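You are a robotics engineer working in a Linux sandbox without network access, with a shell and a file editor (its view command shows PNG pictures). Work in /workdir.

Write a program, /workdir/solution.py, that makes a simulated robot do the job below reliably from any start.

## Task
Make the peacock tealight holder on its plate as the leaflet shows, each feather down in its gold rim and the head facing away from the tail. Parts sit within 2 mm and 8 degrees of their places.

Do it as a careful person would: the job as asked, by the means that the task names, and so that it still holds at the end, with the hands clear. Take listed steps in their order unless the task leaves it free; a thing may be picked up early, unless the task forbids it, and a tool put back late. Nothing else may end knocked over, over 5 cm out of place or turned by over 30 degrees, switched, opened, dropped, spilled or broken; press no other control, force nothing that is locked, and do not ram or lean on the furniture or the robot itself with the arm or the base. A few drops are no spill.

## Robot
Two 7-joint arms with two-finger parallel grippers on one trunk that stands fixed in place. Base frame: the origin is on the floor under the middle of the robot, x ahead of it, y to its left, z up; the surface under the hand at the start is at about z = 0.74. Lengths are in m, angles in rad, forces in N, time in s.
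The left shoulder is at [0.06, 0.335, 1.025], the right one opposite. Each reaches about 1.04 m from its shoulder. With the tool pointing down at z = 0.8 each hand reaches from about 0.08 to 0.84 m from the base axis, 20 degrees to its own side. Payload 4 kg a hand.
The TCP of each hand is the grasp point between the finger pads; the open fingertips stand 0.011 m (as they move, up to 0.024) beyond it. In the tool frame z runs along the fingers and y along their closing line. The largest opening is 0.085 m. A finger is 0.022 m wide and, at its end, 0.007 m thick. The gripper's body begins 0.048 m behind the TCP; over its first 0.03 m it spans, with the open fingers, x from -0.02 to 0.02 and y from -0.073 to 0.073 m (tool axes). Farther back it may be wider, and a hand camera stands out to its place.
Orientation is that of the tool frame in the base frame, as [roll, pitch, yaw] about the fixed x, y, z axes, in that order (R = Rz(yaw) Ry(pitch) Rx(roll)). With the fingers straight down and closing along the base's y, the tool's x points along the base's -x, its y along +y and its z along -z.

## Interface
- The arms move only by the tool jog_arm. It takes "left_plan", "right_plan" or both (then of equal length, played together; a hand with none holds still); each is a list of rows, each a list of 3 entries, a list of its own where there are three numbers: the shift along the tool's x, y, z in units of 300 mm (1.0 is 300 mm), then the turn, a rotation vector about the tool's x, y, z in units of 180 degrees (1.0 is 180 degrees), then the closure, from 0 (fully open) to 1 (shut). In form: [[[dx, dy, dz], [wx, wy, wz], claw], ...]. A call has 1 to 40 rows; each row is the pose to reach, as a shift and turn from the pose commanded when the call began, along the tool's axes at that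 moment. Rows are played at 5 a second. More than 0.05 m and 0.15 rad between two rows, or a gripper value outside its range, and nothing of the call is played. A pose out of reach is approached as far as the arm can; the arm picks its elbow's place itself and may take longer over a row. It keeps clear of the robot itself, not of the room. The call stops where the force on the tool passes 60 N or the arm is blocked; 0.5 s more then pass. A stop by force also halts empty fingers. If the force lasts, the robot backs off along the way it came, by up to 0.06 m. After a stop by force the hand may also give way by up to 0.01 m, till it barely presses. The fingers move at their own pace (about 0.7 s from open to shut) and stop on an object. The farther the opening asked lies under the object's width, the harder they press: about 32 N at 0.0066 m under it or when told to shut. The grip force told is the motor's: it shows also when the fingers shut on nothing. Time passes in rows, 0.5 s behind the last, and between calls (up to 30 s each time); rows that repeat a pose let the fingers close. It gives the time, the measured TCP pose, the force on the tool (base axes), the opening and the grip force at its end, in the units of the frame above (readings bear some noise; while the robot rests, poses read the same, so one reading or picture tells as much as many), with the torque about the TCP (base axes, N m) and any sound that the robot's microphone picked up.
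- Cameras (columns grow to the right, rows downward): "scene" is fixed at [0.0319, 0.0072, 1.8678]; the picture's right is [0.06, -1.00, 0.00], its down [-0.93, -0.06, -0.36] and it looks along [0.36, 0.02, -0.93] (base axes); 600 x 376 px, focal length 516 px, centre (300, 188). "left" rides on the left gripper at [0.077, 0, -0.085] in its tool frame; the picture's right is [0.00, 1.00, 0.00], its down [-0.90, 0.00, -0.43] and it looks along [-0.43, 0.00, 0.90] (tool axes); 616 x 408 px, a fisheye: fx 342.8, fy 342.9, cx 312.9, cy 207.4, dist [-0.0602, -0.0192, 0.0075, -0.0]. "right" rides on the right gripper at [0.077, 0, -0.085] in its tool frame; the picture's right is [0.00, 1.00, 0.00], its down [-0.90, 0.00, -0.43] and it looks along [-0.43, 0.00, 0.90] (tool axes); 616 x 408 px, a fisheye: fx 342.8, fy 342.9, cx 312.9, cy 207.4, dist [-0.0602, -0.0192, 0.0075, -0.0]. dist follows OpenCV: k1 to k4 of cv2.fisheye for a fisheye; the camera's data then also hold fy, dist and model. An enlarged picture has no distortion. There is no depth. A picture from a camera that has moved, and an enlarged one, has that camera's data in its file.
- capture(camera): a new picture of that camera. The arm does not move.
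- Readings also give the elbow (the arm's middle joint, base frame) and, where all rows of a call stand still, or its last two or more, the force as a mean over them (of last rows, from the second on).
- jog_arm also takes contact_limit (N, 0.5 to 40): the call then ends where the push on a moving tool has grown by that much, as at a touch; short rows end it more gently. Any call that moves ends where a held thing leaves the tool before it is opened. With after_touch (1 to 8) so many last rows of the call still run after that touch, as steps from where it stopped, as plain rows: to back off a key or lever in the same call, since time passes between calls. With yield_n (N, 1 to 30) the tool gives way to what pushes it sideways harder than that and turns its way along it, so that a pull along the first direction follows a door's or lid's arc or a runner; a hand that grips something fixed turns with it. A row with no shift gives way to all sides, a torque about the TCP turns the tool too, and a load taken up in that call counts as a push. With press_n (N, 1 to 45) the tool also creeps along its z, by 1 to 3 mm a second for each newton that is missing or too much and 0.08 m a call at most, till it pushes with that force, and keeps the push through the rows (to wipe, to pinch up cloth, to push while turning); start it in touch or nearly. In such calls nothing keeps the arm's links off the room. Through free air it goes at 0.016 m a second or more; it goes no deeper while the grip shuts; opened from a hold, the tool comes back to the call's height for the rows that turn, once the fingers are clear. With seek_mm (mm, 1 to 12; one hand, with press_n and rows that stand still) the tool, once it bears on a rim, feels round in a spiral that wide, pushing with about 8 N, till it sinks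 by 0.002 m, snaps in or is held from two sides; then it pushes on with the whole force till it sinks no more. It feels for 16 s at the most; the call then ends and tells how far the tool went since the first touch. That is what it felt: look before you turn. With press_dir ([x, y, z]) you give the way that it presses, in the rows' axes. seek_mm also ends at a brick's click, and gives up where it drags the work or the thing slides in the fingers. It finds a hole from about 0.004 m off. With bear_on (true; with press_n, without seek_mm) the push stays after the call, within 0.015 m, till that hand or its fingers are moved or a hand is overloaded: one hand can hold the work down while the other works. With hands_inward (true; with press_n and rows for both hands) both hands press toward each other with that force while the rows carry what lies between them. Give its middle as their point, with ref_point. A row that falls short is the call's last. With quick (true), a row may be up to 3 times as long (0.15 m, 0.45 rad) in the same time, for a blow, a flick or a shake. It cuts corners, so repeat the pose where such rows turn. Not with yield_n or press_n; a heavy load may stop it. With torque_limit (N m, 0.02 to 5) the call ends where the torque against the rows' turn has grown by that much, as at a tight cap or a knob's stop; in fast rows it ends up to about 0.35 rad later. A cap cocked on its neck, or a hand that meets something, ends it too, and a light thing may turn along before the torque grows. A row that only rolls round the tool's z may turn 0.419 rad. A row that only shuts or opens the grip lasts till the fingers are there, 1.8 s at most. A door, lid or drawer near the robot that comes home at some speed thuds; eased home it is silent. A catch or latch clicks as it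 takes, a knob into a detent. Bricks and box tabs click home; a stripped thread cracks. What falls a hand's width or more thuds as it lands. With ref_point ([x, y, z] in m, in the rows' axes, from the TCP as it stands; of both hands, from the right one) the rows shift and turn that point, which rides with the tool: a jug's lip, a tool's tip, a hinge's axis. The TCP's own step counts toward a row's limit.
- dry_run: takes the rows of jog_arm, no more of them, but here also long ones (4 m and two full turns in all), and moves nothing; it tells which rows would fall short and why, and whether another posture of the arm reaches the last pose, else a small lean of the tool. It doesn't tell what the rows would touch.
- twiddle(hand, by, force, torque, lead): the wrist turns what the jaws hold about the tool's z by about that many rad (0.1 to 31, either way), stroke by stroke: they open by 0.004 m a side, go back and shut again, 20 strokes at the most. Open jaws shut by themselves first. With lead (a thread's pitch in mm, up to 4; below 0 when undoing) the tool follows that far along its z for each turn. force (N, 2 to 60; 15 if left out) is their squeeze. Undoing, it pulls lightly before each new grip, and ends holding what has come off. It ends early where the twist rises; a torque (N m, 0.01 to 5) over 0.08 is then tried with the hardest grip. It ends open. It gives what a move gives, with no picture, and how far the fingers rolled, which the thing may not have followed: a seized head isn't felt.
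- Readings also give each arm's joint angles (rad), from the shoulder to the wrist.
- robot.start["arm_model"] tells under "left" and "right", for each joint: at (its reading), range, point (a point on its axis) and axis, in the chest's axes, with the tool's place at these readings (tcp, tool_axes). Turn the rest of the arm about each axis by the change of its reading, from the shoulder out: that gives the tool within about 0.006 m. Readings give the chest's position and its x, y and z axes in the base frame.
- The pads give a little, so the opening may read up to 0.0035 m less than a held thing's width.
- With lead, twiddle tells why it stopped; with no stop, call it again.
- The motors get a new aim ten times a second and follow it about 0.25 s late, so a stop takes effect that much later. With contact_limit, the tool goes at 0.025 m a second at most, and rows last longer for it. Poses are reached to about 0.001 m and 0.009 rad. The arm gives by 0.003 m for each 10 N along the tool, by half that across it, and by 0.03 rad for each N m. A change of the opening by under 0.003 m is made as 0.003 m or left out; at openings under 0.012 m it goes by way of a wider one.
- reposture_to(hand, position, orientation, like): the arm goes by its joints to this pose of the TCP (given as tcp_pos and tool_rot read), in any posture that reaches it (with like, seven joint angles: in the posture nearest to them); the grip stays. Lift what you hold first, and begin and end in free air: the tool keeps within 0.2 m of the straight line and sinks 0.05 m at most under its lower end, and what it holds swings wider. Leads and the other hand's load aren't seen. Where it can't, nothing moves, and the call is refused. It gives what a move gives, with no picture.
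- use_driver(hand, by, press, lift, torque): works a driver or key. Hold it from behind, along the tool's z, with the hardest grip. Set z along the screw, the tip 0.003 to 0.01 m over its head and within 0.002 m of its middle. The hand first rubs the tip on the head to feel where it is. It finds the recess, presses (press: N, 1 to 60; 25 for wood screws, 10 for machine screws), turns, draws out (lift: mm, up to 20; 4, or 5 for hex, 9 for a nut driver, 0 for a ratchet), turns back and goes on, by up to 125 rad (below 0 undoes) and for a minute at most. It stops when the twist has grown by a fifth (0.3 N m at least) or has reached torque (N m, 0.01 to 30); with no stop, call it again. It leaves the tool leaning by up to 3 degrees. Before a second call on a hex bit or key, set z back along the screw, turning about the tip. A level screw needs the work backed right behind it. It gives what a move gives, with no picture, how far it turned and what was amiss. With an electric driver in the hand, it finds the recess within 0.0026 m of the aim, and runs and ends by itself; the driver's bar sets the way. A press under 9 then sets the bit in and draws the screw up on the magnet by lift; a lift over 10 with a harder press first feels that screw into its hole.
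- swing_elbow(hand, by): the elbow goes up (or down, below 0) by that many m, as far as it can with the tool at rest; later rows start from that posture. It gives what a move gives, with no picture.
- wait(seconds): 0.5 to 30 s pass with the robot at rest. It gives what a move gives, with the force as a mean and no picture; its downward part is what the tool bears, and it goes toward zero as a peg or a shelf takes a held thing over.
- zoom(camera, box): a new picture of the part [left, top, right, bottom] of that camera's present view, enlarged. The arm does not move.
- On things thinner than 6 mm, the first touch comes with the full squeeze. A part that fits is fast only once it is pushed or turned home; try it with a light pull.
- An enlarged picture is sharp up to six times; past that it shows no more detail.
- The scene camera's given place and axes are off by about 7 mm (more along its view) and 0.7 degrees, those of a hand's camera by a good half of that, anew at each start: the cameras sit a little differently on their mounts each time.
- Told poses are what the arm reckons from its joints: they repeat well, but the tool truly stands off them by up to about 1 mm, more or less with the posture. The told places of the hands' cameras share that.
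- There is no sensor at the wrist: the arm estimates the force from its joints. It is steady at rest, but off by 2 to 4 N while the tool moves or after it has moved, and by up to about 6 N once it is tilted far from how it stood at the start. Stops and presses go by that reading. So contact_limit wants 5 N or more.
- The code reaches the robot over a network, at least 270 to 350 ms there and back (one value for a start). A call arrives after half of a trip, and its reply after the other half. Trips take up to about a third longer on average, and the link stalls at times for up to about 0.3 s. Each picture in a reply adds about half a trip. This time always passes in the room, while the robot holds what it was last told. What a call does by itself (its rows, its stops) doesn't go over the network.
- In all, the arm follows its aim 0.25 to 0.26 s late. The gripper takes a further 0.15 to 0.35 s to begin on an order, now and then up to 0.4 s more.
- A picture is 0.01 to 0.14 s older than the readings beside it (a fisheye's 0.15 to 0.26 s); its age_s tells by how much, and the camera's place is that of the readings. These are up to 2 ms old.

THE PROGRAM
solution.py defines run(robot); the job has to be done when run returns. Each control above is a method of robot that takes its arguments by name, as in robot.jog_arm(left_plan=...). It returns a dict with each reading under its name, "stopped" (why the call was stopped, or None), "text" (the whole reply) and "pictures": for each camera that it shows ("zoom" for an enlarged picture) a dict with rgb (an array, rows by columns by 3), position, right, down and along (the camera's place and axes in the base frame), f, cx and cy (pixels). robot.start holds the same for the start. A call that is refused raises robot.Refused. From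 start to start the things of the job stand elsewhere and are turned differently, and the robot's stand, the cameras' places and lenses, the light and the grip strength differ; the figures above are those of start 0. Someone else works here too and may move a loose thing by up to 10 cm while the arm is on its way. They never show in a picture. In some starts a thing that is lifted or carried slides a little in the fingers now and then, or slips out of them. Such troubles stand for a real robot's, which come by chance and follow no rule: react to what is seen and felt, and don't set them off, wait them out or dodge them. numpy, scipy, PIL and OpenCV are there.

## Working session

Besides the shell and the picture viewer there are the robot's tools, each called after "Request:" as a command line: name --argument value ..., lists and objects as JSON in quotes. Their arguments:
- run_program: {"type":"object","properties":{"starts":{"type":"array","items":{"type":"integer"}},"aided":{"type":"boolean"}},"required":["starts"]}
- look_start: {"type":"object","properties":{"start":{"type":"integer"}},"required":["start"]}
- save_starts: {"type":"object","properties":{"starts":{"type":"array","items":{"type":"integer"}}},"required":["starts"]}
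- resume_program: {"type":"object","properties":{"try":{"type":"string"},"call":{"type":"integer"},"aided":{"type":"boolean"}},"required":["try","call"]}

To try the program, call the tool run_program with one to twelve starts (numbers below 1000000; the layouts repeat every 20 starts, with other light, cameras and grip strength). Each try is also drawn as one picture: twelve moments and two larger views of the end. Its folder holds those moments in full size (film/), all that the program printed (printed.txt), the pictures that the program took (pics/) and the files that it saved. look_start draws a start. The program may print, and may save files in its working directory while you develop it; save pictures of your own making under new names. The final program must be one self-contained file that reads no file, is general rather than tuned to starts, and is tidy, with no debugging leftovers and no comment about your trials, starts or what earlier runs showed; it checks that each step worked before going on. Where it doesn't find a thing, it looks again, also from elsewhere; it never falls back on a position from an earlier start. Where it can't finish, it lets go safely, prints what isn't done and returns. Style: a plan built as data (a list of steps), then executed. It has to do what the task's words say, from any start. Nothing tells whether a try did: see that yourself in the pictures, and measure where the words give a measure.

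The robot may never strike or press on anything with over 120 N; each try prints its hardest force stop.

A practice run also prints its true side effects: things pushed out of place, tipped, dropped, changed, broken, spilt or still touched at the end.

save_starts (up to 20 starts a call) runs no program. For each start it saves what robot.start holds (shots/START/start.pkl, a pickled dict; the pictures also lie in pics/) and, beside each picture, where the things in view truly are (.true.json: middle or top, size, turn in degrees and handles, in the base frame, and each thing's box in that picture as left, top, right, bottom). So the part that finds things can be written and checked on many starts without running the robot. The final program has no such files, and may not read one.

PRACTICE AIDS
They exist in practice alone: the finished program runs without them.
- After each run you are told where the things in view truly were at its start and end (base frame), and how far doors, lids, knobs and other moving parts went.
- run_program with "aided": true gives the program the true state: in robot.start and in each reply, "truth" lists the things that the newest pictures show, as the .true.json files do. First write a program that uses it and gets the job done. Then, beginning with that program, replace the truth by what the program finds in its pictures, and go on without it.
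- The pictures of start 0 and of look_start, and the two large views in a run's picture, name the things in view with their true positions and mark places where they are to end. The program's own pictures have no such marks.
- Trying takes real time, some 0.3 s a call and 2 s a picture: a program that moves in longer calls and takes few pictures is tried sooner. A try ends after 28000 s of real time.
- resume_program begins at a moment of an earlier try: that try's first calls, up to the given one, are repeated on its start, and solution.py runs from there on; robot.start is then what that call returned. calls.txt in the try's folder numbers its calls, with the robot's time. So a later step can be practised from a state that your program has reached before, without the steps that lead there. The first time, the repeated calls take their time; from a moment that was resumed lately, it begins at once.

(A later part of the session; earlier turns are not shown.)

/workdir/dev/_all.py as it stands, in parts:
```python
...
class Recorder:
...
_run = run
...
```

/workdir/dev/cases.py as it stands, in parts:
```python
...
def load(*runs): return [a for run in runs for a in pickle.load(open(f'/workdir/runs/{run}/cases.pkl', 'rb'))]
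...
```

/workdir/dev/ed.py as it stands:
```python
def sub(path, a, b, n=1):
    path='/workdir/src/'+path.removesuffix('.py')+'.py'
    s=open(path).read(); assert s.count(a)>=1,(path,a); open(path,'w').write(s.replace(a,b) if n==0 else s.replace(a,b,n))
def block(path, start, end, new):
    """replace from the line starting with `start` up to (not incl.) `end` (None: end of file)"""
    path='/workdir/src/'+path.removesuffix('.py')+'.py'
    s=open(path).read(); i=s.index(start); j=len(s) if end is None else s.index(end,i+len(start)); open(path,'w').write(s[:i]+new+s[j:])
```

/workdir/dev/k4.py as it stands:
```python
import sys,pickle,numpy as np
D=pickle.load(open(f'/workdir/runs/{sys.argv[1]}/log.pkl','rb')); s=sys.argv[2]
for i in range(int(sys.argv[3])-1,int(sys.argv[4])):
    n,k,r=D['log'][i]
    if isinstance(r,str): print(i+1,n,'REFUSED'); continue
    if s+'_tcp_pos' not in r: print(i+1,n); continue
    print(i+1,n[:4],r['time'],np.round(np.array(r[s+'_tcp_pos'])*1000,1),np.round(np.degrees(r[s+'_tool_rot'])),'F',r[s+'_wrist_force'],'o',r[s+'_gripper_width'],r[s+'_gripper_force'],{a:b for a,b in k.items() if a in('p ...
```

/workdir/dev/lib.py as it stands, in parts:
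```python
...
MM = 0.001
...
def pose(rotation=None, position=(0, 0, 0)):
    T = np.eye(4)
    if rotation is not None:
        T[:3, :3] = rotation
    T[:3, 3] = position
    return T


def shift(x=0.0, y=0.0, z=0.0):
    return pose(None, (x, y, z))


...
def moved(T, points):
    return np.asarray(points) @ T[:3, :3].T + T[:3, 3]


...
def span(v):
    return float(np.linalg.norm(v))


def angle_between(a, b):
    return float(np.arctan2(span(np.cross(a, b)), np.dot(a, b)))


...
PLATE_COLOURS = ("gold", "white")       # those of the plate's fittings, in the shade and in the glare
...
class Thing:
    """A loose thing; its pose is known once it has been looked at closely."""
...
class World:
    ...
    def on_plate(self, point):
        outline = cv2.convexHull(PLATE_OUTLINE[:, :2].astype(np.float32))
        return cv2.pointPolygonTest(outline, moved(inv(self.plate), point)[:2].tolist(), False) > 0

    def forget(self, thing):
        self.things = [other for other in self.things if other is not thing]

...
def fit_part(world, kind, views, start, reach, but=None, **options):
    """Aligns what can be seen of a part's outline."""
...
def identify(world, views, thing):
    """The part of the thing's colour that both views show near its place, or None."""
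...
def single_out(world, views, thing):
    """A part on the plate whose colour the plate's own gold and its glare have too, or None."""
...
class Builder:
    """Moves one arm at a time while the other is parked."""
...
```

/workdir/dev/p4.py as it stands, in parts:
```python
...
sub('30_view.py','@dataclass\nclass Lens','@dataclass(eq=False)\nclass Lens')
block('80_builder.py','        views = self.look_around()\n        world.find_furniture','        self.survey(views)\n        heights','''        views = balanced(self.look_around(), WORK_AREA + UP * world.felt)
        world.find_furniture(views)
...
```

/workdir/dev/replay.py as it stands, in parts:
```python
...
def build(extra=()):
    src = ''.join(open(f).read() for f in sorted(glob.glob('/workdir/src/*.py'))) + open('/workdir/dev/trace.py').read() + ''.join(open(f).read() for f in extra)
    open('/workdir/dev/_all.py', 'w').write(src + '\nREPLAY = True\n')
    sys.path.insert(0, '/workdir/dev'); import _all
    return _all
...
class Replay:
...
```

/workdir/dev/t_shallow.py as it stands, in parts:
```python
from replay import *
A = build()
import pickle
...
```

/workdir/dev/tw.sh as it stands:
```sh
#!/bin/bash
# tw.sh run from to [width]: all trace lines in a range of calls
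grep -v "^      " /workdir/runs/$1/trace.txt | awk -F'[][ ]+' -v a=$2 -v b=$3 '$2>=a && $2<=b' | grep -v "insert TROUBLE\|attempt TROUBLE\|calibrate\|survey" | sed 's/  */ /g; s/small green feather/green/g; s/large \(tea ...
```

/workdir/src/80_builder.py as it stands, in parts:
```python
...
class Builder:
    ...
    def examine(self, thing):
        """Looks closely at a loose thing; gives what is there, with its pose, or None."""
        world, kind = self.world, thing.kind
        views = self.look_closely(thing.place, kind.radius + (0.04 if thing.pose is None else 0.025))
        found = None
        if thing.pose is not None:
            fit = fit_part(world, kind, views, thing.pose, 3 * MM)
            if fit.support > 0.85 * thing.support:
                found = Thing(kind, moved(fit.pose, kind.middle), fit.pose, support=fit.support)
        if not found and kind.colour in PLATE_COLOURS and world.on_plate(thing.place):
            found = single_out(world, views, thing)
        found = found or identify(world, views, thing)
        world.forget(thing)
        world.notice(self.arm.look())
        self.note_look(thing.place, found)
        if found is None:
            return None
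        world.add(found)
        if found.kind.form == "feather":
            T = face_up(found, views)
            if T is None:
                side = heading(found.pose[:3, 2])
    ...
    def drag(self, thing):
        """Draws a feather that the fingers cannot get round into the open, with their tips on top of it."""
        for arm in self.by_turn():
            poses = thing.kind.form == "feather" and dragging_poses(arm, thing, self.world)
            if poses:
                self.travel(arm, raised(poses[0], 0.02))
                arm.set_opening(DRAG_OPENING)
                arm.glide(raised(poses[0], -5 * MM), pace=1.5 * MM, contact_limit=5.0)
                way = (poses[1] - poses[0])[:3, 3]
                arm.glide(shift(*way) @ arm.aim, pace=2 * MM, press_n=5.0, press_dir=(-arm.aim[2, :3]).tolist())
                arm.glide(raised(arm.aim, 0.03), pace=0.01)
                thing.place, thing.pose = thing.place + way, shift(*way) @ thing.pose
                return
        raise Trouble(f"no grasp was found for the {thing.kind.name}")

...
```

View /tmp/o.png

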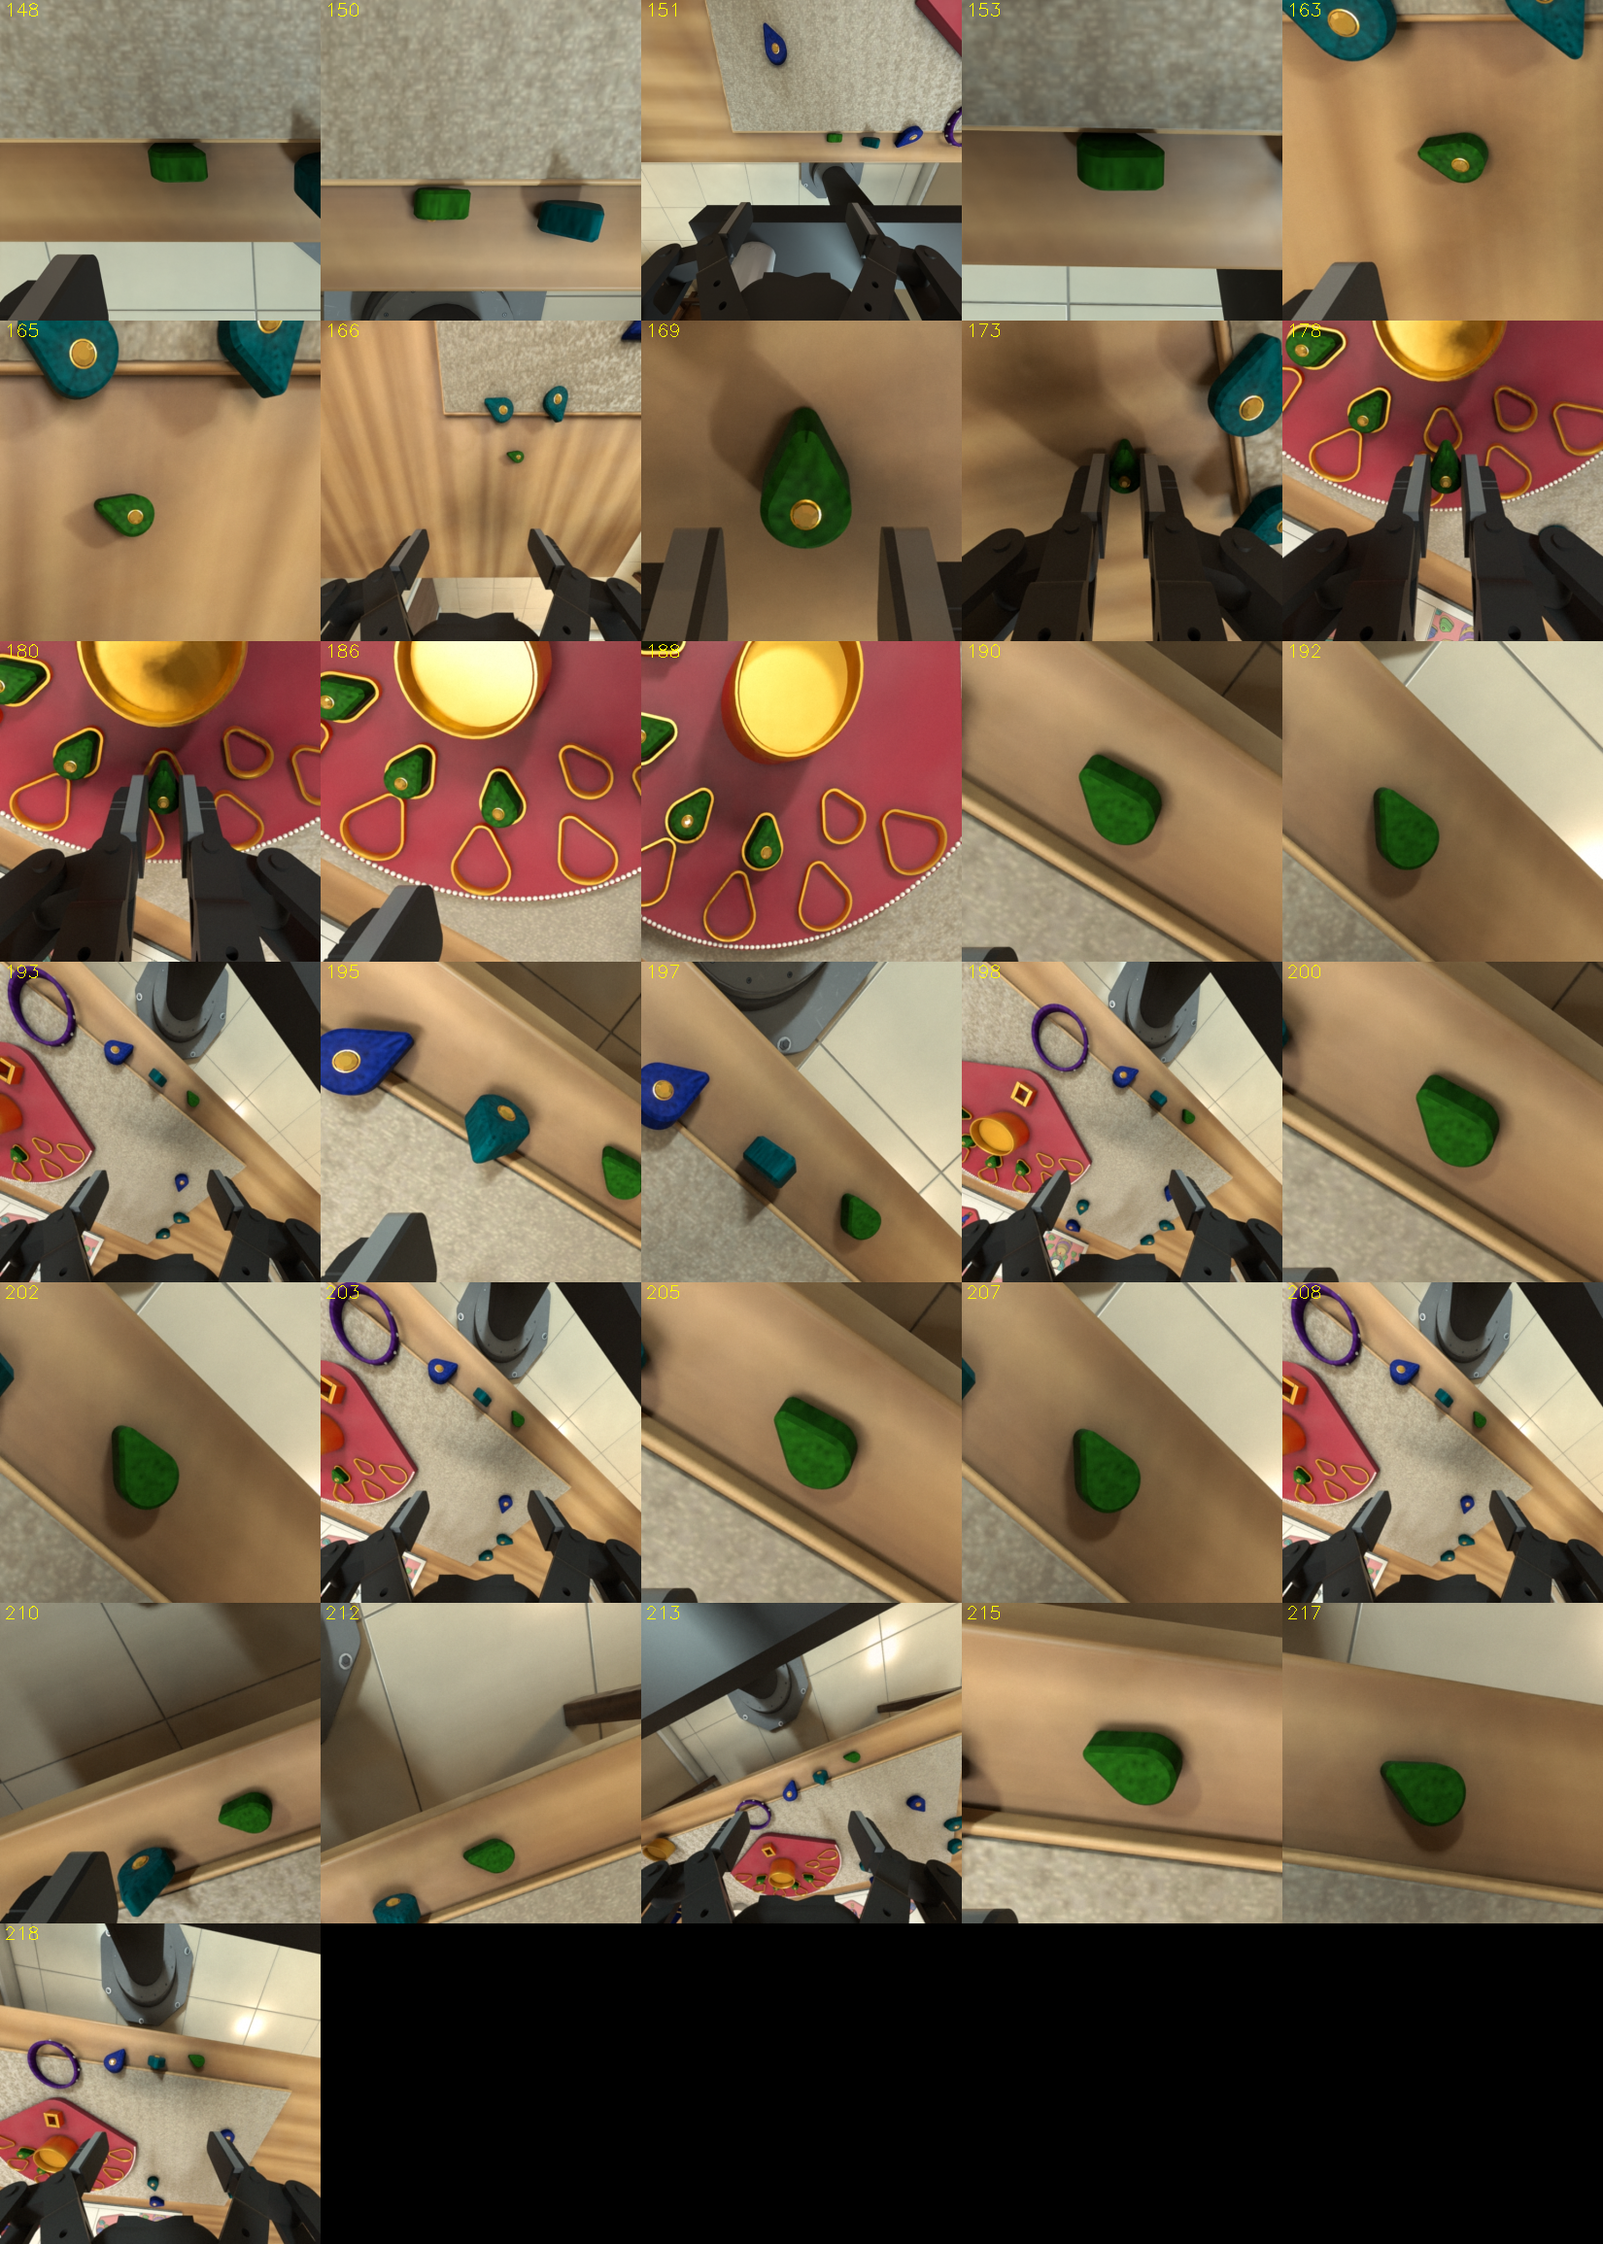

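```bash
cd /workdir/dev; cat > t_second.py <<'E'
from replay import *
import sys
A = build()
np=A.np
_lc = A.Builder.look_closely
last = []
def lc(self, *a, **k):
    v = _lc(self, *a, **k); last[:] = [v]; return v
A.Builder.look_closely = lc
_fp = A.fit_part
_ex = A.Builder.examine
def ex(self, thing):
    had = thing.pose is not None
    n = len(A.LOG)
    first = []
    def lc1(s, *a, **k):
        v = _lc(s, *a, **k)
        if not first and had:
            first.append(1)
            fit = _fp(self.world, thing.kind, v, thing.pose, 3*A.MM)
            fresh = A.identify(self.world, v, thing)
            if fit.support > 0.85*thing.support:
                p = A.moved(fit.pose, thing.kind.middle)
                if fresh is None: print(n, thing.kind.name, f'short {fit.support:.2f} fresh None')
                else:
                    ang = A.angle_between(fit.pose[:3,2], fresh.pose[:3,2])/A.DEG
                    print(n, thing.kind.name, f'short {fit.support:.2f} fresh {fresh.kind.name} {fresh.support:.2f} d {A.span(fresh.place-p)*1000:.1f} axis {min(ang,180-ang):.0f}')
        return v
    A.Builder.look_closely = lc1
    try: return _ex(self, thing)
    finally: A.Builder.look_closely = _lc
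A.Builder.examine = ex
try: A._run(A.Recorder(Replay(sys.argv[1])))
except End as e: print('end', e)
E
python -c "from replay import *; build()"; sed -i 's/^A = build()/import _all as A/' t_second.py
for r in 345 347 349 350 352 357; do (python t_second.py 051_start$r > /tmp/s$r.txt 2>&1 &) ; done; sleep 150; tail -n 30 /tmp/s3??.txt | grep -v "^small green feather in\|^large\|^purple\|^tealight in\|^peacock head in"
```

```text
==> /tmp/s345.txt <==

==> /tmp/s347.txt <==

==> /tmp/s349.txt <==

==> /tmp/s350.txt <==

==> /tmp/s352.txt <==

==> /tmp/s357.txt <==
```

```bash
nproc; sleep 120; uptime; tail -n 30 /tmp/s3??.txt | grep -v "^small green feather in\|^large\|^purple\|^tealight in\|^peacock head in"
```

```text
2
 06:10:50 up 17:06,  0 users,  load average: 4.76, 4.69, 2.38
==> /tmp/s345.txt <==
91 small green feather short 1.00 fresh small green feather 1.00 d 0.0 axis 0
646 peacock head short 0.81 fresh peacock head 0.81 d 0.0 axis 0
The peacock tealight holder is finished.

==> /tmp/s347.txt <==
188 small green feather short 0.74 fresh small green feather 0.98 d 1.6 axis 66
198 small green feather short 0.67 fresh small green feather 0.97 d 1.6 axis 64
203 small green feather short 0.68 fresh small green feather 0.98 d 1.6 axis 65
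213 small green feather short 0.58 fresh small green feather 0.97 d 2.1 axis 68
327 large teal feather short 0.86 fresh large teal feather 0.86 d 0.0 axis 0
433 large blue feather short 0.95 fresh large blue feather 0.95 d 0.0 axis 0
695 peacock head short 0.75 fresh peacock head 0.75 d 0.0 axis 0
The peacock tealight holder is finished.

==> /tmp/s349.txt <==
321 large teal feather short 0.99 fresh large teal feather 0.99 d 0.0 axis 0
687 peacock head short 0.59 fresh peacock head 0.59 d 0.0 axis 0
The peacock tealight holder is finished.

==> /tmp/s350.txt <==
326 large teal feather short 0.86 fresh large teal feather 0.86 d 0.0 axis 0
404 large blue feather short 1.00 fresh large blue feather 1.00 d 0.0 axis 0
750 peacock head short 0.72 fresh peacock head 0.72 d 0.0 axis 0
786 peacock head short 0.72 fresh peacock head 0.73 d 0.0 axis 0
The peacock tealight holder is finished.

==> /tmp/s352.txt <==
636 peacock head short 0.86 fresh peacock head 0.87 d 0.0 axis 0
The peacock tealight holder is finished.

==> /tmp/s357.txt <==
424 large blue feather short 1.00 fresh large blue feather 1.00 d 0.0 axis 0
560 candle cup short 0.97 fresh candle cup 0.97 d 0.0 axis 0
645 peacock head short 0.64 fresh peacock head 0.65 d 0.0 axis 0
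The peacock tealight holder is finished.
```

```bash
cd /workdir/dev; cat > e.py <<'E'
from ed import *
sub('80_builder.py', '''        found = None
        if thing.pose is not None:
            fit = fit_part(world, kind, views, thing.pose, 3 * MM)
            if fit.support > 0.85 * thing.support:
                found = Thing(kind, moved(fit.pose, kind.middle), fit.pose, support=fit.support)
        if not found and kind.colour in PLATE_COLOURS and world.on_plate(thing.place):
            found = single_out(world, views, thing)
        found = found or identify(world, views, thing)
        world.forget(thing)
''','''        found = kind.colour in PLATE_COLOURS and world.on_plate(thing.place) and single_out(world, views, thing)
        found = found or identify(world, views, thing)
        if thing.pose is not None:
            fit = fit_part(world, kind, views, thing.pose, 3 * MM)
            place = moved(fit.pose, kind.middle)
            outdone = found and span(found.place - place) < 6 * MM and found.support > fit.support + 0.05
            if fit.support > 0.85 * thing.support and not outdone:
                found = Thing(kind, place, fit.pose, support=fit.support)
        world.forget(thing)
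''')
sub('80_builder.py', "thing.place, thing.pose = thing.place + way, shift(*way) @ thing.pose", "thing.place, thing.pose = thing.place + 0.7 * way, None")
E
PYTHONPATH=$PYTHONPATH:. python e.py
n=$(grep -m1 "bangle slipped" ../runs/051_start350/trace.txt | cut -c2-5); ./tw.sh 051_start350 $((n-25)) $((n+220)) 170 | grep -v "\] tp "
```

```text
[ 504 988] ml s1.00 d[ 0.1 -0.2] yaw-1.3 mid [-6.2 0.1 22.4] TRUE large blue f [-7.3 0. 22.8] yaw1 tilt0 
[ 504 988] line_up True off [-0.2 0. 5.6 -0. 0. 0.4] aim-tcp [0.1 0.5 0.2] 
[ 505 990] insert True off [-0.9 -0.3 -0. 0.1 -0. 0.4] 
[ 512 1000] inspect blue in outer rim 6: True [-0.3 -0.4 -0.4 0.3 -0.5 0.4] 1.00 0.94 0.90 0.90 0.90 0.90 TRUE large blue f [ 5.3 -0. 5.1] yaw181 tilt0 
[ 512 1000] attempt ==== blue in outer rim 6 True 
[ 519 1020] ex right purple bangle [ 506.6 -288.4 751.9 -0. 0. -2.3] s0.87 n1 mid [ 506.6 -288.4 756.7] TRUE purple silk [ 507. -289. 756.] yaw93 tilt0 
[ 519 1020] choose_grasp right seat w62 gap4.0 lean0 cost-1.8 [ 0. 0. 21.3 180. 0. 90. ] tool [ 506.6 -288.4 773.2 -180. 0. 87.7] 
[ 526 1032] ml s0.51 d[ 0.1 -1.1] yaw0.0 mid [ 0.2 -1.1 17.5] TRUE purple silk [-1. 0. 18.8] yaw5 tilt0 
[ 527 1035] STOPPED jog_arm stopped in row 3 (right hand): the held thing left the tool; the commanded pose is now the measured one
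[ 528 1036] pick TROUBLE the purple bangle slipped out of the fingers
[ 535 1043] ex right purple bangle [ 505.9 -288.9 751.9 -0. 0. -0.6] s0.82 n1 mid [ 505.9 -288.9 755.6] TRUE purple silk [ 507. -289. 756.] yaw95 tilt0 
[ 535 1043] choose_grasp right seat w62 gap4.0 lean0 cost-1.8 [ 0. 0. 21.3 180. 0. 90. ] tool [ 505.9 -288.9 773.2 -180. 0. 89.4] 
[ 541 1056] STOPPED jog_arm stopped in row 2 (right hand): the held thing left the tool; the commanded pose is now the measured one
[ 543 1058] ml s0.86 d[ 0.1 -0. ] yaw-0.0 mid [ 0. -0. 16.3] TRUE purple silk [-0.7 0.7 17.5] yaw5 tilt0 
[ 544 1060] pick opening 54.0 F 3.1 load [ 0. -0. 21.3 -180. 0. 90. ] 
[ 547 1063] ml s0.89 d[ 0.1 -0. ] yaw-0.0 mid [ 0.2 -0.1 16.3] TRUE purple silk [-1.2 0.7 17.9] yaw8 tilt0 
[ 549 1066] ml s0.89 d[ 0.1 -0.1] yaw0.0 mid [ 0.2 -0.1 16.3] TRUE purple silk [-0.6 0.5 17.7] yaw8 tilt0 
[ 551 1068] ml s0.89 d[ 0.1 -0. ] yaw0.0 mid [ 0.2 -0.1 16.3] TRUE purple silk [-1.4 0.7 17.3] yaw8 tilt1 
[ 551 1068] line_up True off [ 0.3 -0.2 0.6 0. 0.3 0.8] aim-tcp [-0.6 -0.3 -0.1] 
[ 552 1069] insert True off [-0.1 -0.2 0. 0. 0.3 0.8] 
[ 560 1081] inspect purple bangle number 1 on the post: True [-0.7 0.5 -0. -0. 0. -0.3] 0.85 0.82 0.83 0.83 0.84 0.49 TRUE purple silk [-0.3 0.3 4.1] yaw99 tilt0 
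[ 560 1081] attempt ==== purple bangle number 1 on the post True (4.1s)
[ 565 1088] ex right gold bangle [ 362.4 -373.7 747.5 12.4 -6.5 0.4] s0.91 n1 mid [ 361.8 -374.8 752.4] TRUE gold silk ba [ 363. -375. 752.] yaw-41 tilt15 
[ 565 1088] choose_grasp right seat w62 gap4.0 lean0 cost-2.2 [ 0. 0. 18.3 180. 0. 60. ] tool [ 360.4 -377.7 765.3 -179.5 -14. 61. ] 
[ 573 1102] ml s0.56 d[-0. 0.2] yaw0.0 mid [-0.1 0.2 14. ] TRUE gold silk ba [ 0.5 -0.1 13.8] yaw-102 tilt16 
[ 574 1104] pick opening 52.4 F 3.7 load [ 0.1 0.1 19. 180. 0. 60. ] 
[ 577 1111] ml s0.59 d[ 0.1 -0.1] yaw0.0 mid [-0. -0.1 14. ] TRUE gold silk ba [ 0.3 0.2 14.4] yaw-103 tilt2 
[ 579 1113] ml s0.61 d[ 0.1 -0.1] yaw0.0 mid [-0.1 -0.1 14. ] TRUE gold silk ba [ 0.6 0.6 13.7] yaw-103 tilt2 
[ 579 1113] line_up True off [-0. -0.1 2.3 0.3 -0.3 2.3] aim-tcp [ 0.2 0.2 -0.3] 
[ 580 1115] insert True off [ 0.5 0. -1. 0.3 -0.3 2.3] 
[ 588 1126] inspect gold bangle number 2 on the post: True [-0. -1. 0. -0. 0. -0.7] 0.88 0.87 0.88 0.88 0.88 0.30 TRUE gold silk ba [ 0.5 -1.9 4.1] yaw-40 tilt0 
[ 588 1126] attempt ==== gold bangle number 2 on the post True (3.5s)
[ 593 1133] ex right purple bangle [ 361. -281.5 751.9 -0. 0. -3.3] s0.92 n1 mid [ 361. -281.5 756.8] TRUE purple silk [ 361. -282. 756.] yaw-96 tilt0 
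[ 593 1133] choose_grasp right seat w62 gap4.0 lean0 cost-1.8 [ 0. 0. 21.3 180. 0. 15. ] tool [ 361. -281.5 773.2 180. 0. 11.7] 
[ 600 1147] ml s0.49 d[0.2 1.2] yaw-0.0 mid [ 0.2 1.2 17. ] TRUE purple silk [-0.1 0.8 17.8] yaw-107 tilt0 
[ 601 1149] STOPPED jog_arm stopped in row 3 (right hand): the held thing left the tool; the commanded pose is now the measured one
[ 602 1151] pick TROUBLE the purple bangle slipped out of the fingers
[ 609 1158] ex right purple bangle [ 361.5 -281.5 751.9 0. 0. 0.3] s0.84 n1 mid [ 361.5 -281.5 756.2] TRUE purple silk [ 362. -282. 756.] yaw-92 tilt0 
[ 609 1158] choose_grasp right seat w62 gap4.0 lean0 cost-1.8 [ 0. 0. 21.3 180. 0. -45. ] tool [ 361.5 -281.5 773.2 -180. 0. -44.7] 
[ 615 1173] STOPPED jog_arm stopped in row 2 (right hand): the held thing left the tool; the commanded pose is now the measured one
[ 617 1175] ml s0.85 d[-0.4 0. ] yaw0.0 mid [-0.1 0. 15.7] TRUE purple silk [-0. -0.7 16.5] yaw-47 tilt0 
[ 618 1176] STOPPED jog_arm stopped in row 1 (right hand): the held thing left the tool; the commanded pose is now the measured one
[ 619 1178] STOPPED jog_arm stopped in row 3 (right hand): the held thing left the tool; the commanded pose is now the measured one
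[ 619 1178] pick opening 55.2 F 5.6 load [ 0. -0. 20.7 180. 0. -45. ] 
[ 622 1182] ml s0.44 d[ 2.8 -0.1] yaw0.0 mid [ 2.7 -0.1 15.7] TRUE purple silk [ 0.1 -0.1 22.4] yaw-46 tilt0 
[ 623 1184] line_up TROUBLE the purple bangle has moved in the fingers
[ 626 1191] STOPPED jog_arm stopped in row 6 (right hand): the force on the tool changed by as much as was asked; the commanded pose now lies on the row's line, as far al
[ 627 1193] lay_down TROUBLE the purple bangle slipped out of the fingers
[ 634 1202] ex right purple bangle [495.5 179.1 751.9 -0. 0. -5.3] s0.92 n1 mid [495.5 179.1 756.3] TRUE purple silk [496. 179. 756.] yaw-89 tilt0 
[ 634 1202] choose_grasp right seat w62 gap4.0 lean0 cost-1.8 [ 0. 0. 21.3 180. 0. 30. ] tool [495.5 179.1 773.2 180. 0. 24.7] 
[ 640 1216] STOPPED jog_arm stopped in row 2 (right hand): the held thing left the tool; the commanded pose is now the measured one
[ 641 1217] STOPPED jog_arm stopped in row 3 (right hand): the held thing left the tool; the commanded pose is now the measured one
[ 642 1217] ml s0.54 d[ 1.8 -1.8] yaw-0.0 mid [ 2.4 -1.8 14.7] TRUE purple silk [ 1.6 0.6 16.3] yaw-112 tilt0 
[ 643 1219] STOPPED jog_arm stopped in row 3 (right hand): the held thing left the tool; the commanded pose is now the measured one
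[ 644 1221] pick TROUBLE the purple bangle slipped out of the fingers
[ 651 1227] ex right purple bangle [496.2 179.8 751.9 -0. 0. 3.8] s0.87 n1 mid [496.2 179.8 756.2] TRUE purple silk [496. 180. 756.] yaw-86 tilt0 
[ 651 1227] choose_grasp right seat w62 gap4.0 lean0 cost-1.8 [ 0. 0. 21.3 180. 0. 30. ] tool [496.2 179.8 773.2 180. 0. 33.8] 
[ 658 1240] ml s0.55 d[0.7 1.5] yaw-0.0 mid [ 0.4 1.5 17.7] TRUE purple silk [-0.7 0.5 19.1] yaw-122 tilt0 
[ 659 1242] STOPPED jog_arm stopped in row 3 (right hand): the held thing left the tool; the commanded pose is now the measured one
[ 660 1244] pick TROUBLE the purple bangle slipped out of the fingers
[ 667 1251] ex right purple bangle [496.8 180.5 751.9 -0. 0. -4.4] s0.92 n1 mid [496.8 180.5 755.9] TRUE purple silk [497. 180. 756.] yaw-87 tilt0 
[ 667 1251] choose_grasp right seat w62 gap4.0 lean0 cost1.2 [ 0. 0. 21.3 180. 0. 45. ] tool [496.8 180.5 773.2 180. 0. 40.6] 
[ 674 1264] ml s0.87 d[-0. 0.] yaw0.0 mid [-0.4 0. 16.9] TRUE purple silk [-1.3 0.5 17.8] yaw-130 tilt0 
[ 675 1266] pick opening 54.5 F 2.9 load [ 0.3 0.3 21.9 -180. 0. 45. ] 
[ 677 1269] ml s0.83 d[ 0.2 -0.1] yaw0.0 mid [-0.2 -0.1 16.9] TRUE purple silk [-0.5 0.5 17.9] yaw-132 tilt0 
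[ 679 1271] ml s0.86 d[ 0.3 -0.1] yaw0.0 mid [-0.1 -0. 16.9] TRUE purple silk [-0.5 0.6 18.2] yaw-132 tilt0 
[ 681 1273] ml s0.85 d[ 0.3 -0.1] yaw0.0 mid [-0.1 -0. 16.9] TRUE purple silk [-0.5 0.3 17.5] yaw-132 tilt0 
[ 683 1275] ml s0.86 d[ 0.3 -0.1] yaw0.0 mid [-0.1 -0.1 16.9] TRUE purple silk [-0.6 0.2 18.2] yaw-132 tilt0 
[ 683 1275] line_up True off [-0.2 0.2 0.9 -0.1 -0.3 -3.2] aim-tcp [-0.2 -0.4 0.4] 
[ 684 1277] insert True off [-0.1 -0.1 -0.1 -0.3 -0.3 -3.2] 
[ 692 1288] inspect purple bangle number 3 on the post: True [-0.1 -0.6 0. -0. 0. -0.5] 1.00 1.00 0.86 0.87 0.87 0.68 TRUE purple silk [ 0.8 -0.5 4.1] yaw-91 tilt0 
[ 692 1288] attempt ==== purple bangle number 3 on the post True (5.1s)
[ 697 1294] ex right candle cup [ 480.4 -210.8 751.9 -0. -0. 25.1] s0.98 n1 mid [ 480.4 -210.8 761.4] TRUE candle cup [ 481. -211. 761.] yaw101 tilt0 
[ 697 1294] choose_grasp right seat w45 gap3.5 lean0 cost-2.4 [ 0. 0. 32.8 180. 0. 0. ] tool [ 480.4 -210.8 784.7 180. -0. 25.1] 
[ 704 1307] ml s0.84 d[-0.2 -0.1] yaw-0.0 mid [-0.1 -0.1 22.6] TRUE candle cup [ 0.1 0.7 23.6] yaw76 tilt0 
[ 705 1309] pick opening 44.4 F 15.8 load [ 0.1 -0.1 32.8 180. -0. 0. ] 
[ 708 1312] ml s0.97 d[-0. 0.1] yaw-0.0 mid [-0.1 -0.1 22.6] TRUE candle cup [ 0.5 0.4 23.1] yaw76 tilt0 
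[ 710 1314] ml s0.88 d[0. 0.2] yaw-0.0 mid [-0.1 0. 22.6] TRUE candle cup [ 0.6 0.3 23.4] yaw76 tilt1 
[ 712 1316] ml s0.86 d[0. 0.1] yaw-0.0 mid [-0.1 0. 22.6] TRUE candle cup [ 0.3 0.1 23. ] yaw76 tilt0 
[ 714 1318] ml s0.86 d[0. 0.2] yaw-0.0 mid [-0.1 0. 22.6] TRUE candle cup [ 0.2 0.3 23.1] yaw76 tilt1 
[ 716 1320] ml s0.86 d[0. 0.2] yaw-0.0 mid [-0.1 0. 22.6] TRUE candle cup [ 0.5 0.3 22.9] yaw76 tilt1 
[ 716 1320] line_up True off [-0.1 0.5 12.5 0. 0.5 25. ] aim-tcp [-0. -0.6 0.2] 
[ 717 1323] insert True off [-0. -0.2 0.5 0. 0.4 25. ] 
[ 724 1332] inspect candle cup in the post: True [-0.1 0.1 0. -0. 0. 22.1] 1.00 1.00 0.95 0.96 0.97 0.96 TRUE candle cup [ 0.2 -0.6 9.4] yaw100 tilt0 
[ 724 1332] attempt ==== candle cup in the post True (3.8s)
[ 729 1338] ex right tealight [ 620.8 -203.5 751.9 -0. 0. 2.9] s0.93 n1 mid [ 620.8 -203.5 759.9] TRUE tealight [ 621. -204. 759.] yaw98 tilt0 
[ 729 1338] choose_grasp right seat w38 gap3.5 lean0 cost-2.1 [ 0. 0. 30.7 180. 0. 0. ] tool [ 620.8 -203.5 782.6 180. 0. 2.9] 
[ 736 1351] ml s0.79 d[-0.3 -0. ] yaw0.0 mid [-0.3 -0. 23.2] TRUE tealight [-0.1 0.3 23.8] yaw92 tilt0 
[ 737 1353] pick opening 37.9 F 19.9 load [ 0.3 -0. 31.2 180. 0. -0. ] 
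[ 740 1356] ml s0.76 d[ 0. -0.] yaw-0.0 mid [-0.3 -0.1 23.2] TRUE tealight [ 0.2 -0. 24.1] yaw93 tilt0 
[ 742 1359] ml s0.83 d[ 0. -0.] yaw-0.0 mid [-0.3 -0.1 23.2] TRUE tealight [ 0.2 0.1 23.8] yaw92 tilt0 
[ 742 1359] line_up True off [ 0.2 -0.2 9.6 0.3 -0. 5.3] aim-tcp [0.5 0.1 0.3] 
[ 743 1362] insert True off [ 0.8 -0. 0.1 0.2 -0. 5.3] 
```

```bash
cd /workdir/dev; for r in "523 528" "539 545" "598 602" "613 627" "638 644" "655 660" "671 676"; do python k4.py 051_start350 right $r | cut -c1-170; echo; done; python - <<'E'
import pickle
D=pickle.load(open('/workdir/runs/051_start350/log.pkl','rb'))
for i in (524,526,540,614): print(D['log'][i][1], D['log'][i][2]['text'][:900], '\n')
E
```

```text
523 jog_ 1028.8 [ 507.2 -289.1  785.8] [-180.    0.   89.] F [3.2, -0.3, 3.0] o 0.0704 0.1 {} 
524 jog_ 1030.6 [ 507.6 -288.4  773.2] [-180.    0.   89.] F [1.7, -0.1, 3.1] o 0.0704 0.1 {'contact_limit': 7.0} 
525 jog_ 1032.5 [ 507.8 -288.6  774.5] [180.   0.  89.] F [1.2, -0.4, 6.9] o 0.0508 13.6 {} 
526 zoom
527 jog_ 1034.6 [ 508.  -288.6  795.3] [180.   0.  89.] F [2.8, -1.4, -0.7] o 0.0532 0.1 {} stopped in row 3 (right hand): the held 
528 jog_ 1036.1 [ 508.  -288.6  795.3] [180.   0.  89.] F [3.1, -1.2, -0.8] o 0.0532 0.1 {} 

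539 jog_ 1051.6 [ 507.3 -288.2  785.9] [180.   0.  91.] F [0.8, -1.2, 1.5] o 0.07 0.1 {} 
540 jog_ 1053.4 [ 506.8 -288.7  772.9] [180.   0.  91.] F [1.7, -2.4, 1.5] o 0.07 0.2 {'contact_limit': 7.0} 
541 jog_ 1056.1 [ 506.9 -288.7  773.1] [180.   0.  91.] F [1.7, -2.4, 1.1] o 0.0552 8.1 {} stopped in row 2 (right hand): the held 
542 jog_ 1057.6 [ 507.  -288.7  773.1] [180.   0.  91.] F [1.4, -2.3, 1.8] o 0.0545 4.1 {} 
543 zoom
544 jog_ 1059.7 [ 507.  -288.5  795.1] [180.   0.  91.] F [0.0, -1.1, -0.5] o 0.054 3.1 {} 
545 jog_ 1060.8 [ 506.9 -288.5  815.6] [180.   0.  91.] F [2.0, -2.0, 0.1] o 0.054 3.0 {} 

598 jog_ 1145.3 [ 361.9 -281.7  772.4] [180.  -0.  12.] F [1.5, -2.0, 4.2] o 0.0708 0.0 {'contact_limit': 7.0} 
599 jog_ 1146.9 [ 362.  -281.8  773.5] [180.  -0.  12.] F [1.2, -1.7, 4.2] o 0.0532 9.5 {} 
600 zoom
601 jog_ 1149.2 [ 361.8 -281.7  794.7] [180.  -0.  12.] F [1.0, -1.9, -0.1] o 0.054 0.1 {} stopped in row 3 (right hand): the held 
602 jog_ 1150.7 [ 361.8 -281.7  794.8] [180.  -0.  12.] F [1.0, -1.8, -0.2] o 0.054 0.1 {} 

613 jog_ 1168.3 [ 361.9 -281.6  785.6] [180.   0. -43.] F [3.6, -1.2, 2.7] o 0.0704 0.1 {} 
614 jog_ 1170.1 [ 362.5 -281.9  772.7] [180.   0. -43.] F [3.1, -1.9, 2.9] o 0.0704 0.1 {'contact_limit': 7.0} 
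615 jog_ 1173.0 [ 362.4 -281.9  772.7] [180.   0. -43.] F [3.0, -1.8, 4.8] o 0.0556 7.1 {} stopped in row 2 (right hand): the held 
616 jog_ 1174.9 [ 362.4 -281.8  772.2] [180.   0. -43.] F [3.3, -2.1, 3.1] o 0.056 1.8 {} 
617 zoom
618 jog_ 1176.5 [ 362.  -281.8  778.3] [180.   0. -43.] F [2.3, -2.7, -0.8] o 0.056 4.8 {} stopped in row 1 (right hand): the held 
619 jog_ 1178.2 [ 362.4 -281.7  778.5] [180.   0. -43.] F [2.3, -2.7, -0.9] o 0.0552 5.6 {} stopped in row 3 (right hand): the held 
620 jog_ 1179.2 [ 362.6 -281.7  799.2] [-180.    0.  -43.] F [2.5, -1.6, -1.1] o 0.0545 3.0 {} 
621 repo 1182.3 [496.  -23.9 839.3] [180.   0. -43.] F [0.9, -4.1, 1.0] o 0.054 3.0 {} 
622 zoom
623 jog_ 1184.4 [495.5 -24.6 854.2] [180.   0. -43.] F [1.9, -2.2, 0.4] o 0.0545 2.4 {} 
624 repo 1187.3 [496.2 178.4 801.6] [-180.   -0.  -43.] F [1.7, -2.5, 2.5] o 0.0545 2.9 {} 
625 jog_ 1189.2 [496.6 179.2 780.1] [-180.   -0.  -43.] F [2.1, -1.7, 4.3] o 0.0545 2.9 {'contact_limit': 7.0} 
626 jog_ 1191.3 [497.2 179.6 780.1] [-180.   -0.  -43.] F [1.6, -2.0, 5.0] o 0.0528 0.5 {'contact_limit': 7.0} stopped in row 6 (right hand): the force
627 jog_ 1192.8 [496.7 179.  780. ] [-180.   -0.  -43.] F [1.9, -1.0, 4.4] o 0.0528 0.4 {} 

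638 jog_ 1210.9 [496.3 178.9 786.6] [-180.   -0.   25.] F [1.3, -1.9, 0.4] o 0.0704 0.1 {} 
639 jog_ 1212.7 [496.  178.5 773. ] [-180.    0.   25.] F [1.7, -2.0, 2.3] o 0.0704 0.1 {'contact_limit': 7.0} 
640 jog_ 1215.6 [496.6 179.2 772.2] [-180.    0.   25.] F [2.1, -1.7, 2.1] o 0.0568 10.8 {} stopped in row 2 (right hand): the held 
641 jog_ 1217.1 [496.1 178.7 771.4] [-180.    0.   25.] F [3.2, -1.0, 1.7] o 0.0592 11.8 {} stopped in row 3 (right hand): the held 
642 zoom
643 jog_ 1219.2 [496.  179.1 793.7] [-180.   -0.   25.] F [3.0, -1.0, -0.1] o 0.0545 0.0 {} stopped in row 3 (right hand): the held 
644 jog_ 1220.7 [496.  179.1 793.7] [-180.   -0.   25.] F [2.7, -1.1, -0.2] o 0.0536 0.0 {} 

655 jog_ 1236.0 [497.4 179.9 785.8] [180.  -0.  36.] F [4.0, -0.3, 3.0] o 0.0704 0.1 {} 
656 jog_ 1237.9 [497.  180.1 772.4] [180.   0.  36.] F [3.1, 0.0, 2.6] o 0.0704 0.2 {'contact_limit': 7.0} 
657 jog_ 1239.5 [497.6 180.4 774.6] [-180.   -0.   36.] F [2.6, -0.3, 4.3] o 0.0536 5.5 {} 
658 zoom
659 jog_ 1242.5 [497.6 180.  794.8] [180.   0.  35.] F [0.9, 0.2, 0.7] o 0.054 0.3 {} stopped in row 3 (right hand): the held 
660 jog_ 1243.9 [497.6 180.  794.7] [180.   0.  35.] F [0.9, 0.3, 0.7] o 0.0528 0.1 {} 

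671 jog_ 1260.2 [498.4 180.7 786.1] [-180.    0.   42.] F [2.2, 0.1, 3.1] o 0.07 0.0 {} 
672 jog_ 1262.0 [498.5 180.6 772.2] [-180.    0.   42.] F [1.8, -0.8, 2.9] o 0.07 0.0 {'contact_limit': 7.0} 
673 jog_ 1264.2 [498.6 180.8 773.5] [-180.    0.   42.] F [1.6, -1.3, 3.1] o 0.0545 3.2 {} 
674 zoom
675 jog_ 1266.4 [498.2 180.1 794.5] [-180.   -0.   42.] F [2.0, -1.6, 0.6] o 0.0545 2.9 {} 
676 repo 1269.2 [496.1 -24.2 841.1] [-180.   -0.   42.] F [3.6, -1.7, 1.0] o 0.054 2.6 {} 

{'right_plan': [[[0.0, 0.0, 0.0], [0.0, 0.0, 0.0], 0.3739742086752639], [[0.0, 0.0, 0.0], [0.0, 0.0, 0.0], 0.3739742086752639]]} time: 1032.5
left_tcp_pos: [0.33, 0.5195, 1.0897]
left_tool_rot: [3.142, -0.003, -1.566]
left_wrist_force: [-3.0, -2.0, -4.0]
left_mean force: [-3.1, -2.01, -3.98]
left_ft_torque: [0.15, -0.32, 0.09]
left_gripper_width: 0.0853
left_gripper_force: 0.0
left_joint angles: [-0.565, 0.044, 0.058, 1.674, -0.007, 1.426, 2.189]
left_elbow: [0.0731, 0.3451, 1.4451]
right_tcp_pos: [0.5078, -0.2886, 0.7745]
right_tool_rot: [3.142, 0.002, 1.548]
right_wrist_force: [1.2, -0.4, 6.9]
right_mean force: [1.61, -0.26, 3.82]
right_ft_torque: [-0.08, 0.39, -0.01]
right_gripper_width: 0.0508
right_gripper_force: 13.6
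right_joint angles: [0.091, 0.709, 0.0, 1.838, 0.002, 0.595, 1.456]
right_elbow: [0.3329, -0.311, 1.3441]
right joints allow a turn about the tool's z of: [5.585, -2.618]
chest position: [-0.0002, 0.0, 1.0249]
chest axes: [[1.0, 0.0, 0.0001], [0.0, 1.0, 0.0], [-0.0001, 0.0, 1.0]] 

{'right_plan': [[[9.270072240694402e-08, 4.167660044234683e-10, -0.02448281946002427], [0.0, 0.0, 0.0], 0.3739742086752639], [[1.8540144481388805e-07, 8.335320088469366e-10, -0.04896563892004854], [0.0, 0.0, 0.0], 0.3739742086752639], [[2.781021672208321e-07, 1.250298013270405e-09, -0.07344845838007283], [0.0, 0.0, 0.0], 0.3739742086752639]]} time: 1034.6
left_tcp_pos: [0.3301, 0.5194, 1.0897]
left_tool_rot: [3.142, -0.003, -1.566]
left_wrist_force: [-3.1, -2.0, -4.1]
left_ft_torque: [0.15, -0.35, 0.1]
left_gripper_width: 0.0853
left_gripper_force: 0.0
left_joint angles: [-0.565, 0.044, 0.058, 1.674, -0.007, 1.426, 2.189]
left_elbow: [0.0731, 0.3451, 1.4451]
right_tcp_pos: [0.508, -0.2886, 0.7953]
right_tool_rot: [3.14, 0.002, 1.548]
right_wrist_force: [2.8, -1.4, -0.7]
right_ft_torque: [0.09, 0.52, -0.31]
right_gripper_width: 0.0532
right_gripper_force: 0.1
right_joint angles: [0.087, 0.667, -0.003, 1.829, 0.005, 0.644, 1.452]
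right_elbow: [0.3201, -0.313, 1.356]
right joints allow a turn about the tool's z of: [5.585, -2.618]
chest position: [-0.0001, 0.0, 1.0249]
chest axes: [[1.0, 0.0, 0.0], [0.0, 1.0, 0.0], [0.0, 0.0, 1.0]]
stopped in row 3 (right hand): the held thing left the tool; the commanded pose is now the measure 

{'right_plan': [[[0.0, 0.0, 0.0], [0.0, 0.0, 0.0], 0.3739742086752639], [[0.0, 0.0, 0.0], [0.0, 0.0, 0.0], 0.3739742086752639]]} time: 1056.1
left_tcp_pos: [0.3301, 0.5195, 1.0897]
left_tool_rot: [3.142, -0.003, -1.566]
left_wrist_force: [-2.7, -1.7, -3.8]
left_mean force: [-2.81, -1.83, -3.83]
left_ft_torque: [0.05, -0.19, 0.04]
left_gripper_width: 0.0853
left_gripper_force: 0.1
left_joint angles: [-0.565, 0.044, 0.058, 1.674, -0.007, 1.426, 2.189]
left_elbow: [0.0731, 0.3451, 1.4451]
right_tcp_pos: [0.5069, -0.2887, 0.7731]
right_tool_rot: [3.14, 0.002, 1.588]
right_wrist_force: [1.7, -2.4, 1.1]
right_mean force: [1.56, -2.4, 2.26]
right_ft_torque: [0.32, 0.29, -0.02]
right_gripper_width: 0.0552
right_gripper_force: 8.1
right_joint angles: [0.065, 0.71, -0.038, 1.843, 0.047, 0.586, 1.454]
right_elbow: [0.3338, -0.3179, 1.3441]
right joints allow a turn about the tool's z of: [5.585, -2.618]
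chest position: [-0.0001, 0.0, 1.0249]
chest axes: [[1.0, 0.0, 0.0], [0.0, 1.0, 0.0], [0.0, 0.0, 1.0]]
stopped in row 2 (ri 

{'right_plan': [[[0.0, 0.0, 0.0], [0.0, 0.0, 0.0], 0.3739742086752639], [[0.0, 0.0, 0.0], [0.0, 0.0, 0.0], 0.3739742086752639]]} time: 1173.0
left_tcp_pos: [0.3301, 0.5194, 1.0897]
left_tool_rot: [3.142, -0.003, -1.566]
left_wrist_force: [-1.3, -1.0, -1.0]
left_mean force: [-1.3, -0.95, -1.02]
left_ft_torque: [0.15, -0.15, 0.03]
left_gripper_width: 0.0853
left_gripper_force: 0.1
left_joint angles: [-0.565, 0.044, 0.058, 1.674, -0.007, 1.426, 2.189]
left_elbow: [0.0731, 0.3451, 1.4451]
right_tcp_pos: [0.3624, -0.2819, 0.7727]
right_tool_rot: [3.142, 0.005, -0.759]
right_wrist_force: [3.0, -1.8, 4.8]
right_mean force: [3.09, -1.87, 4.04]
right_ft_torque: [0.26, 0.47, 0.04]
right_gripper_width: 0.0556
right_gripper_force: 7.1
right_joint angles: [0.155, 0.548, 0.009, 2.309, -0.028, 0.288, -0.881]
right_elbow: [0.2772, -0.3009, 1.384]
right joints allow a turn about the tool's z of: [3.491, -5.236]
chest position: [-0.0001, 0.0, 1.0249]
chest axes: [[1.0, 0.0, 0.0], [0.0, 1.0, 0.0], [0.0, 0.0, 1.0]]
stopped in row 2 ( 
```

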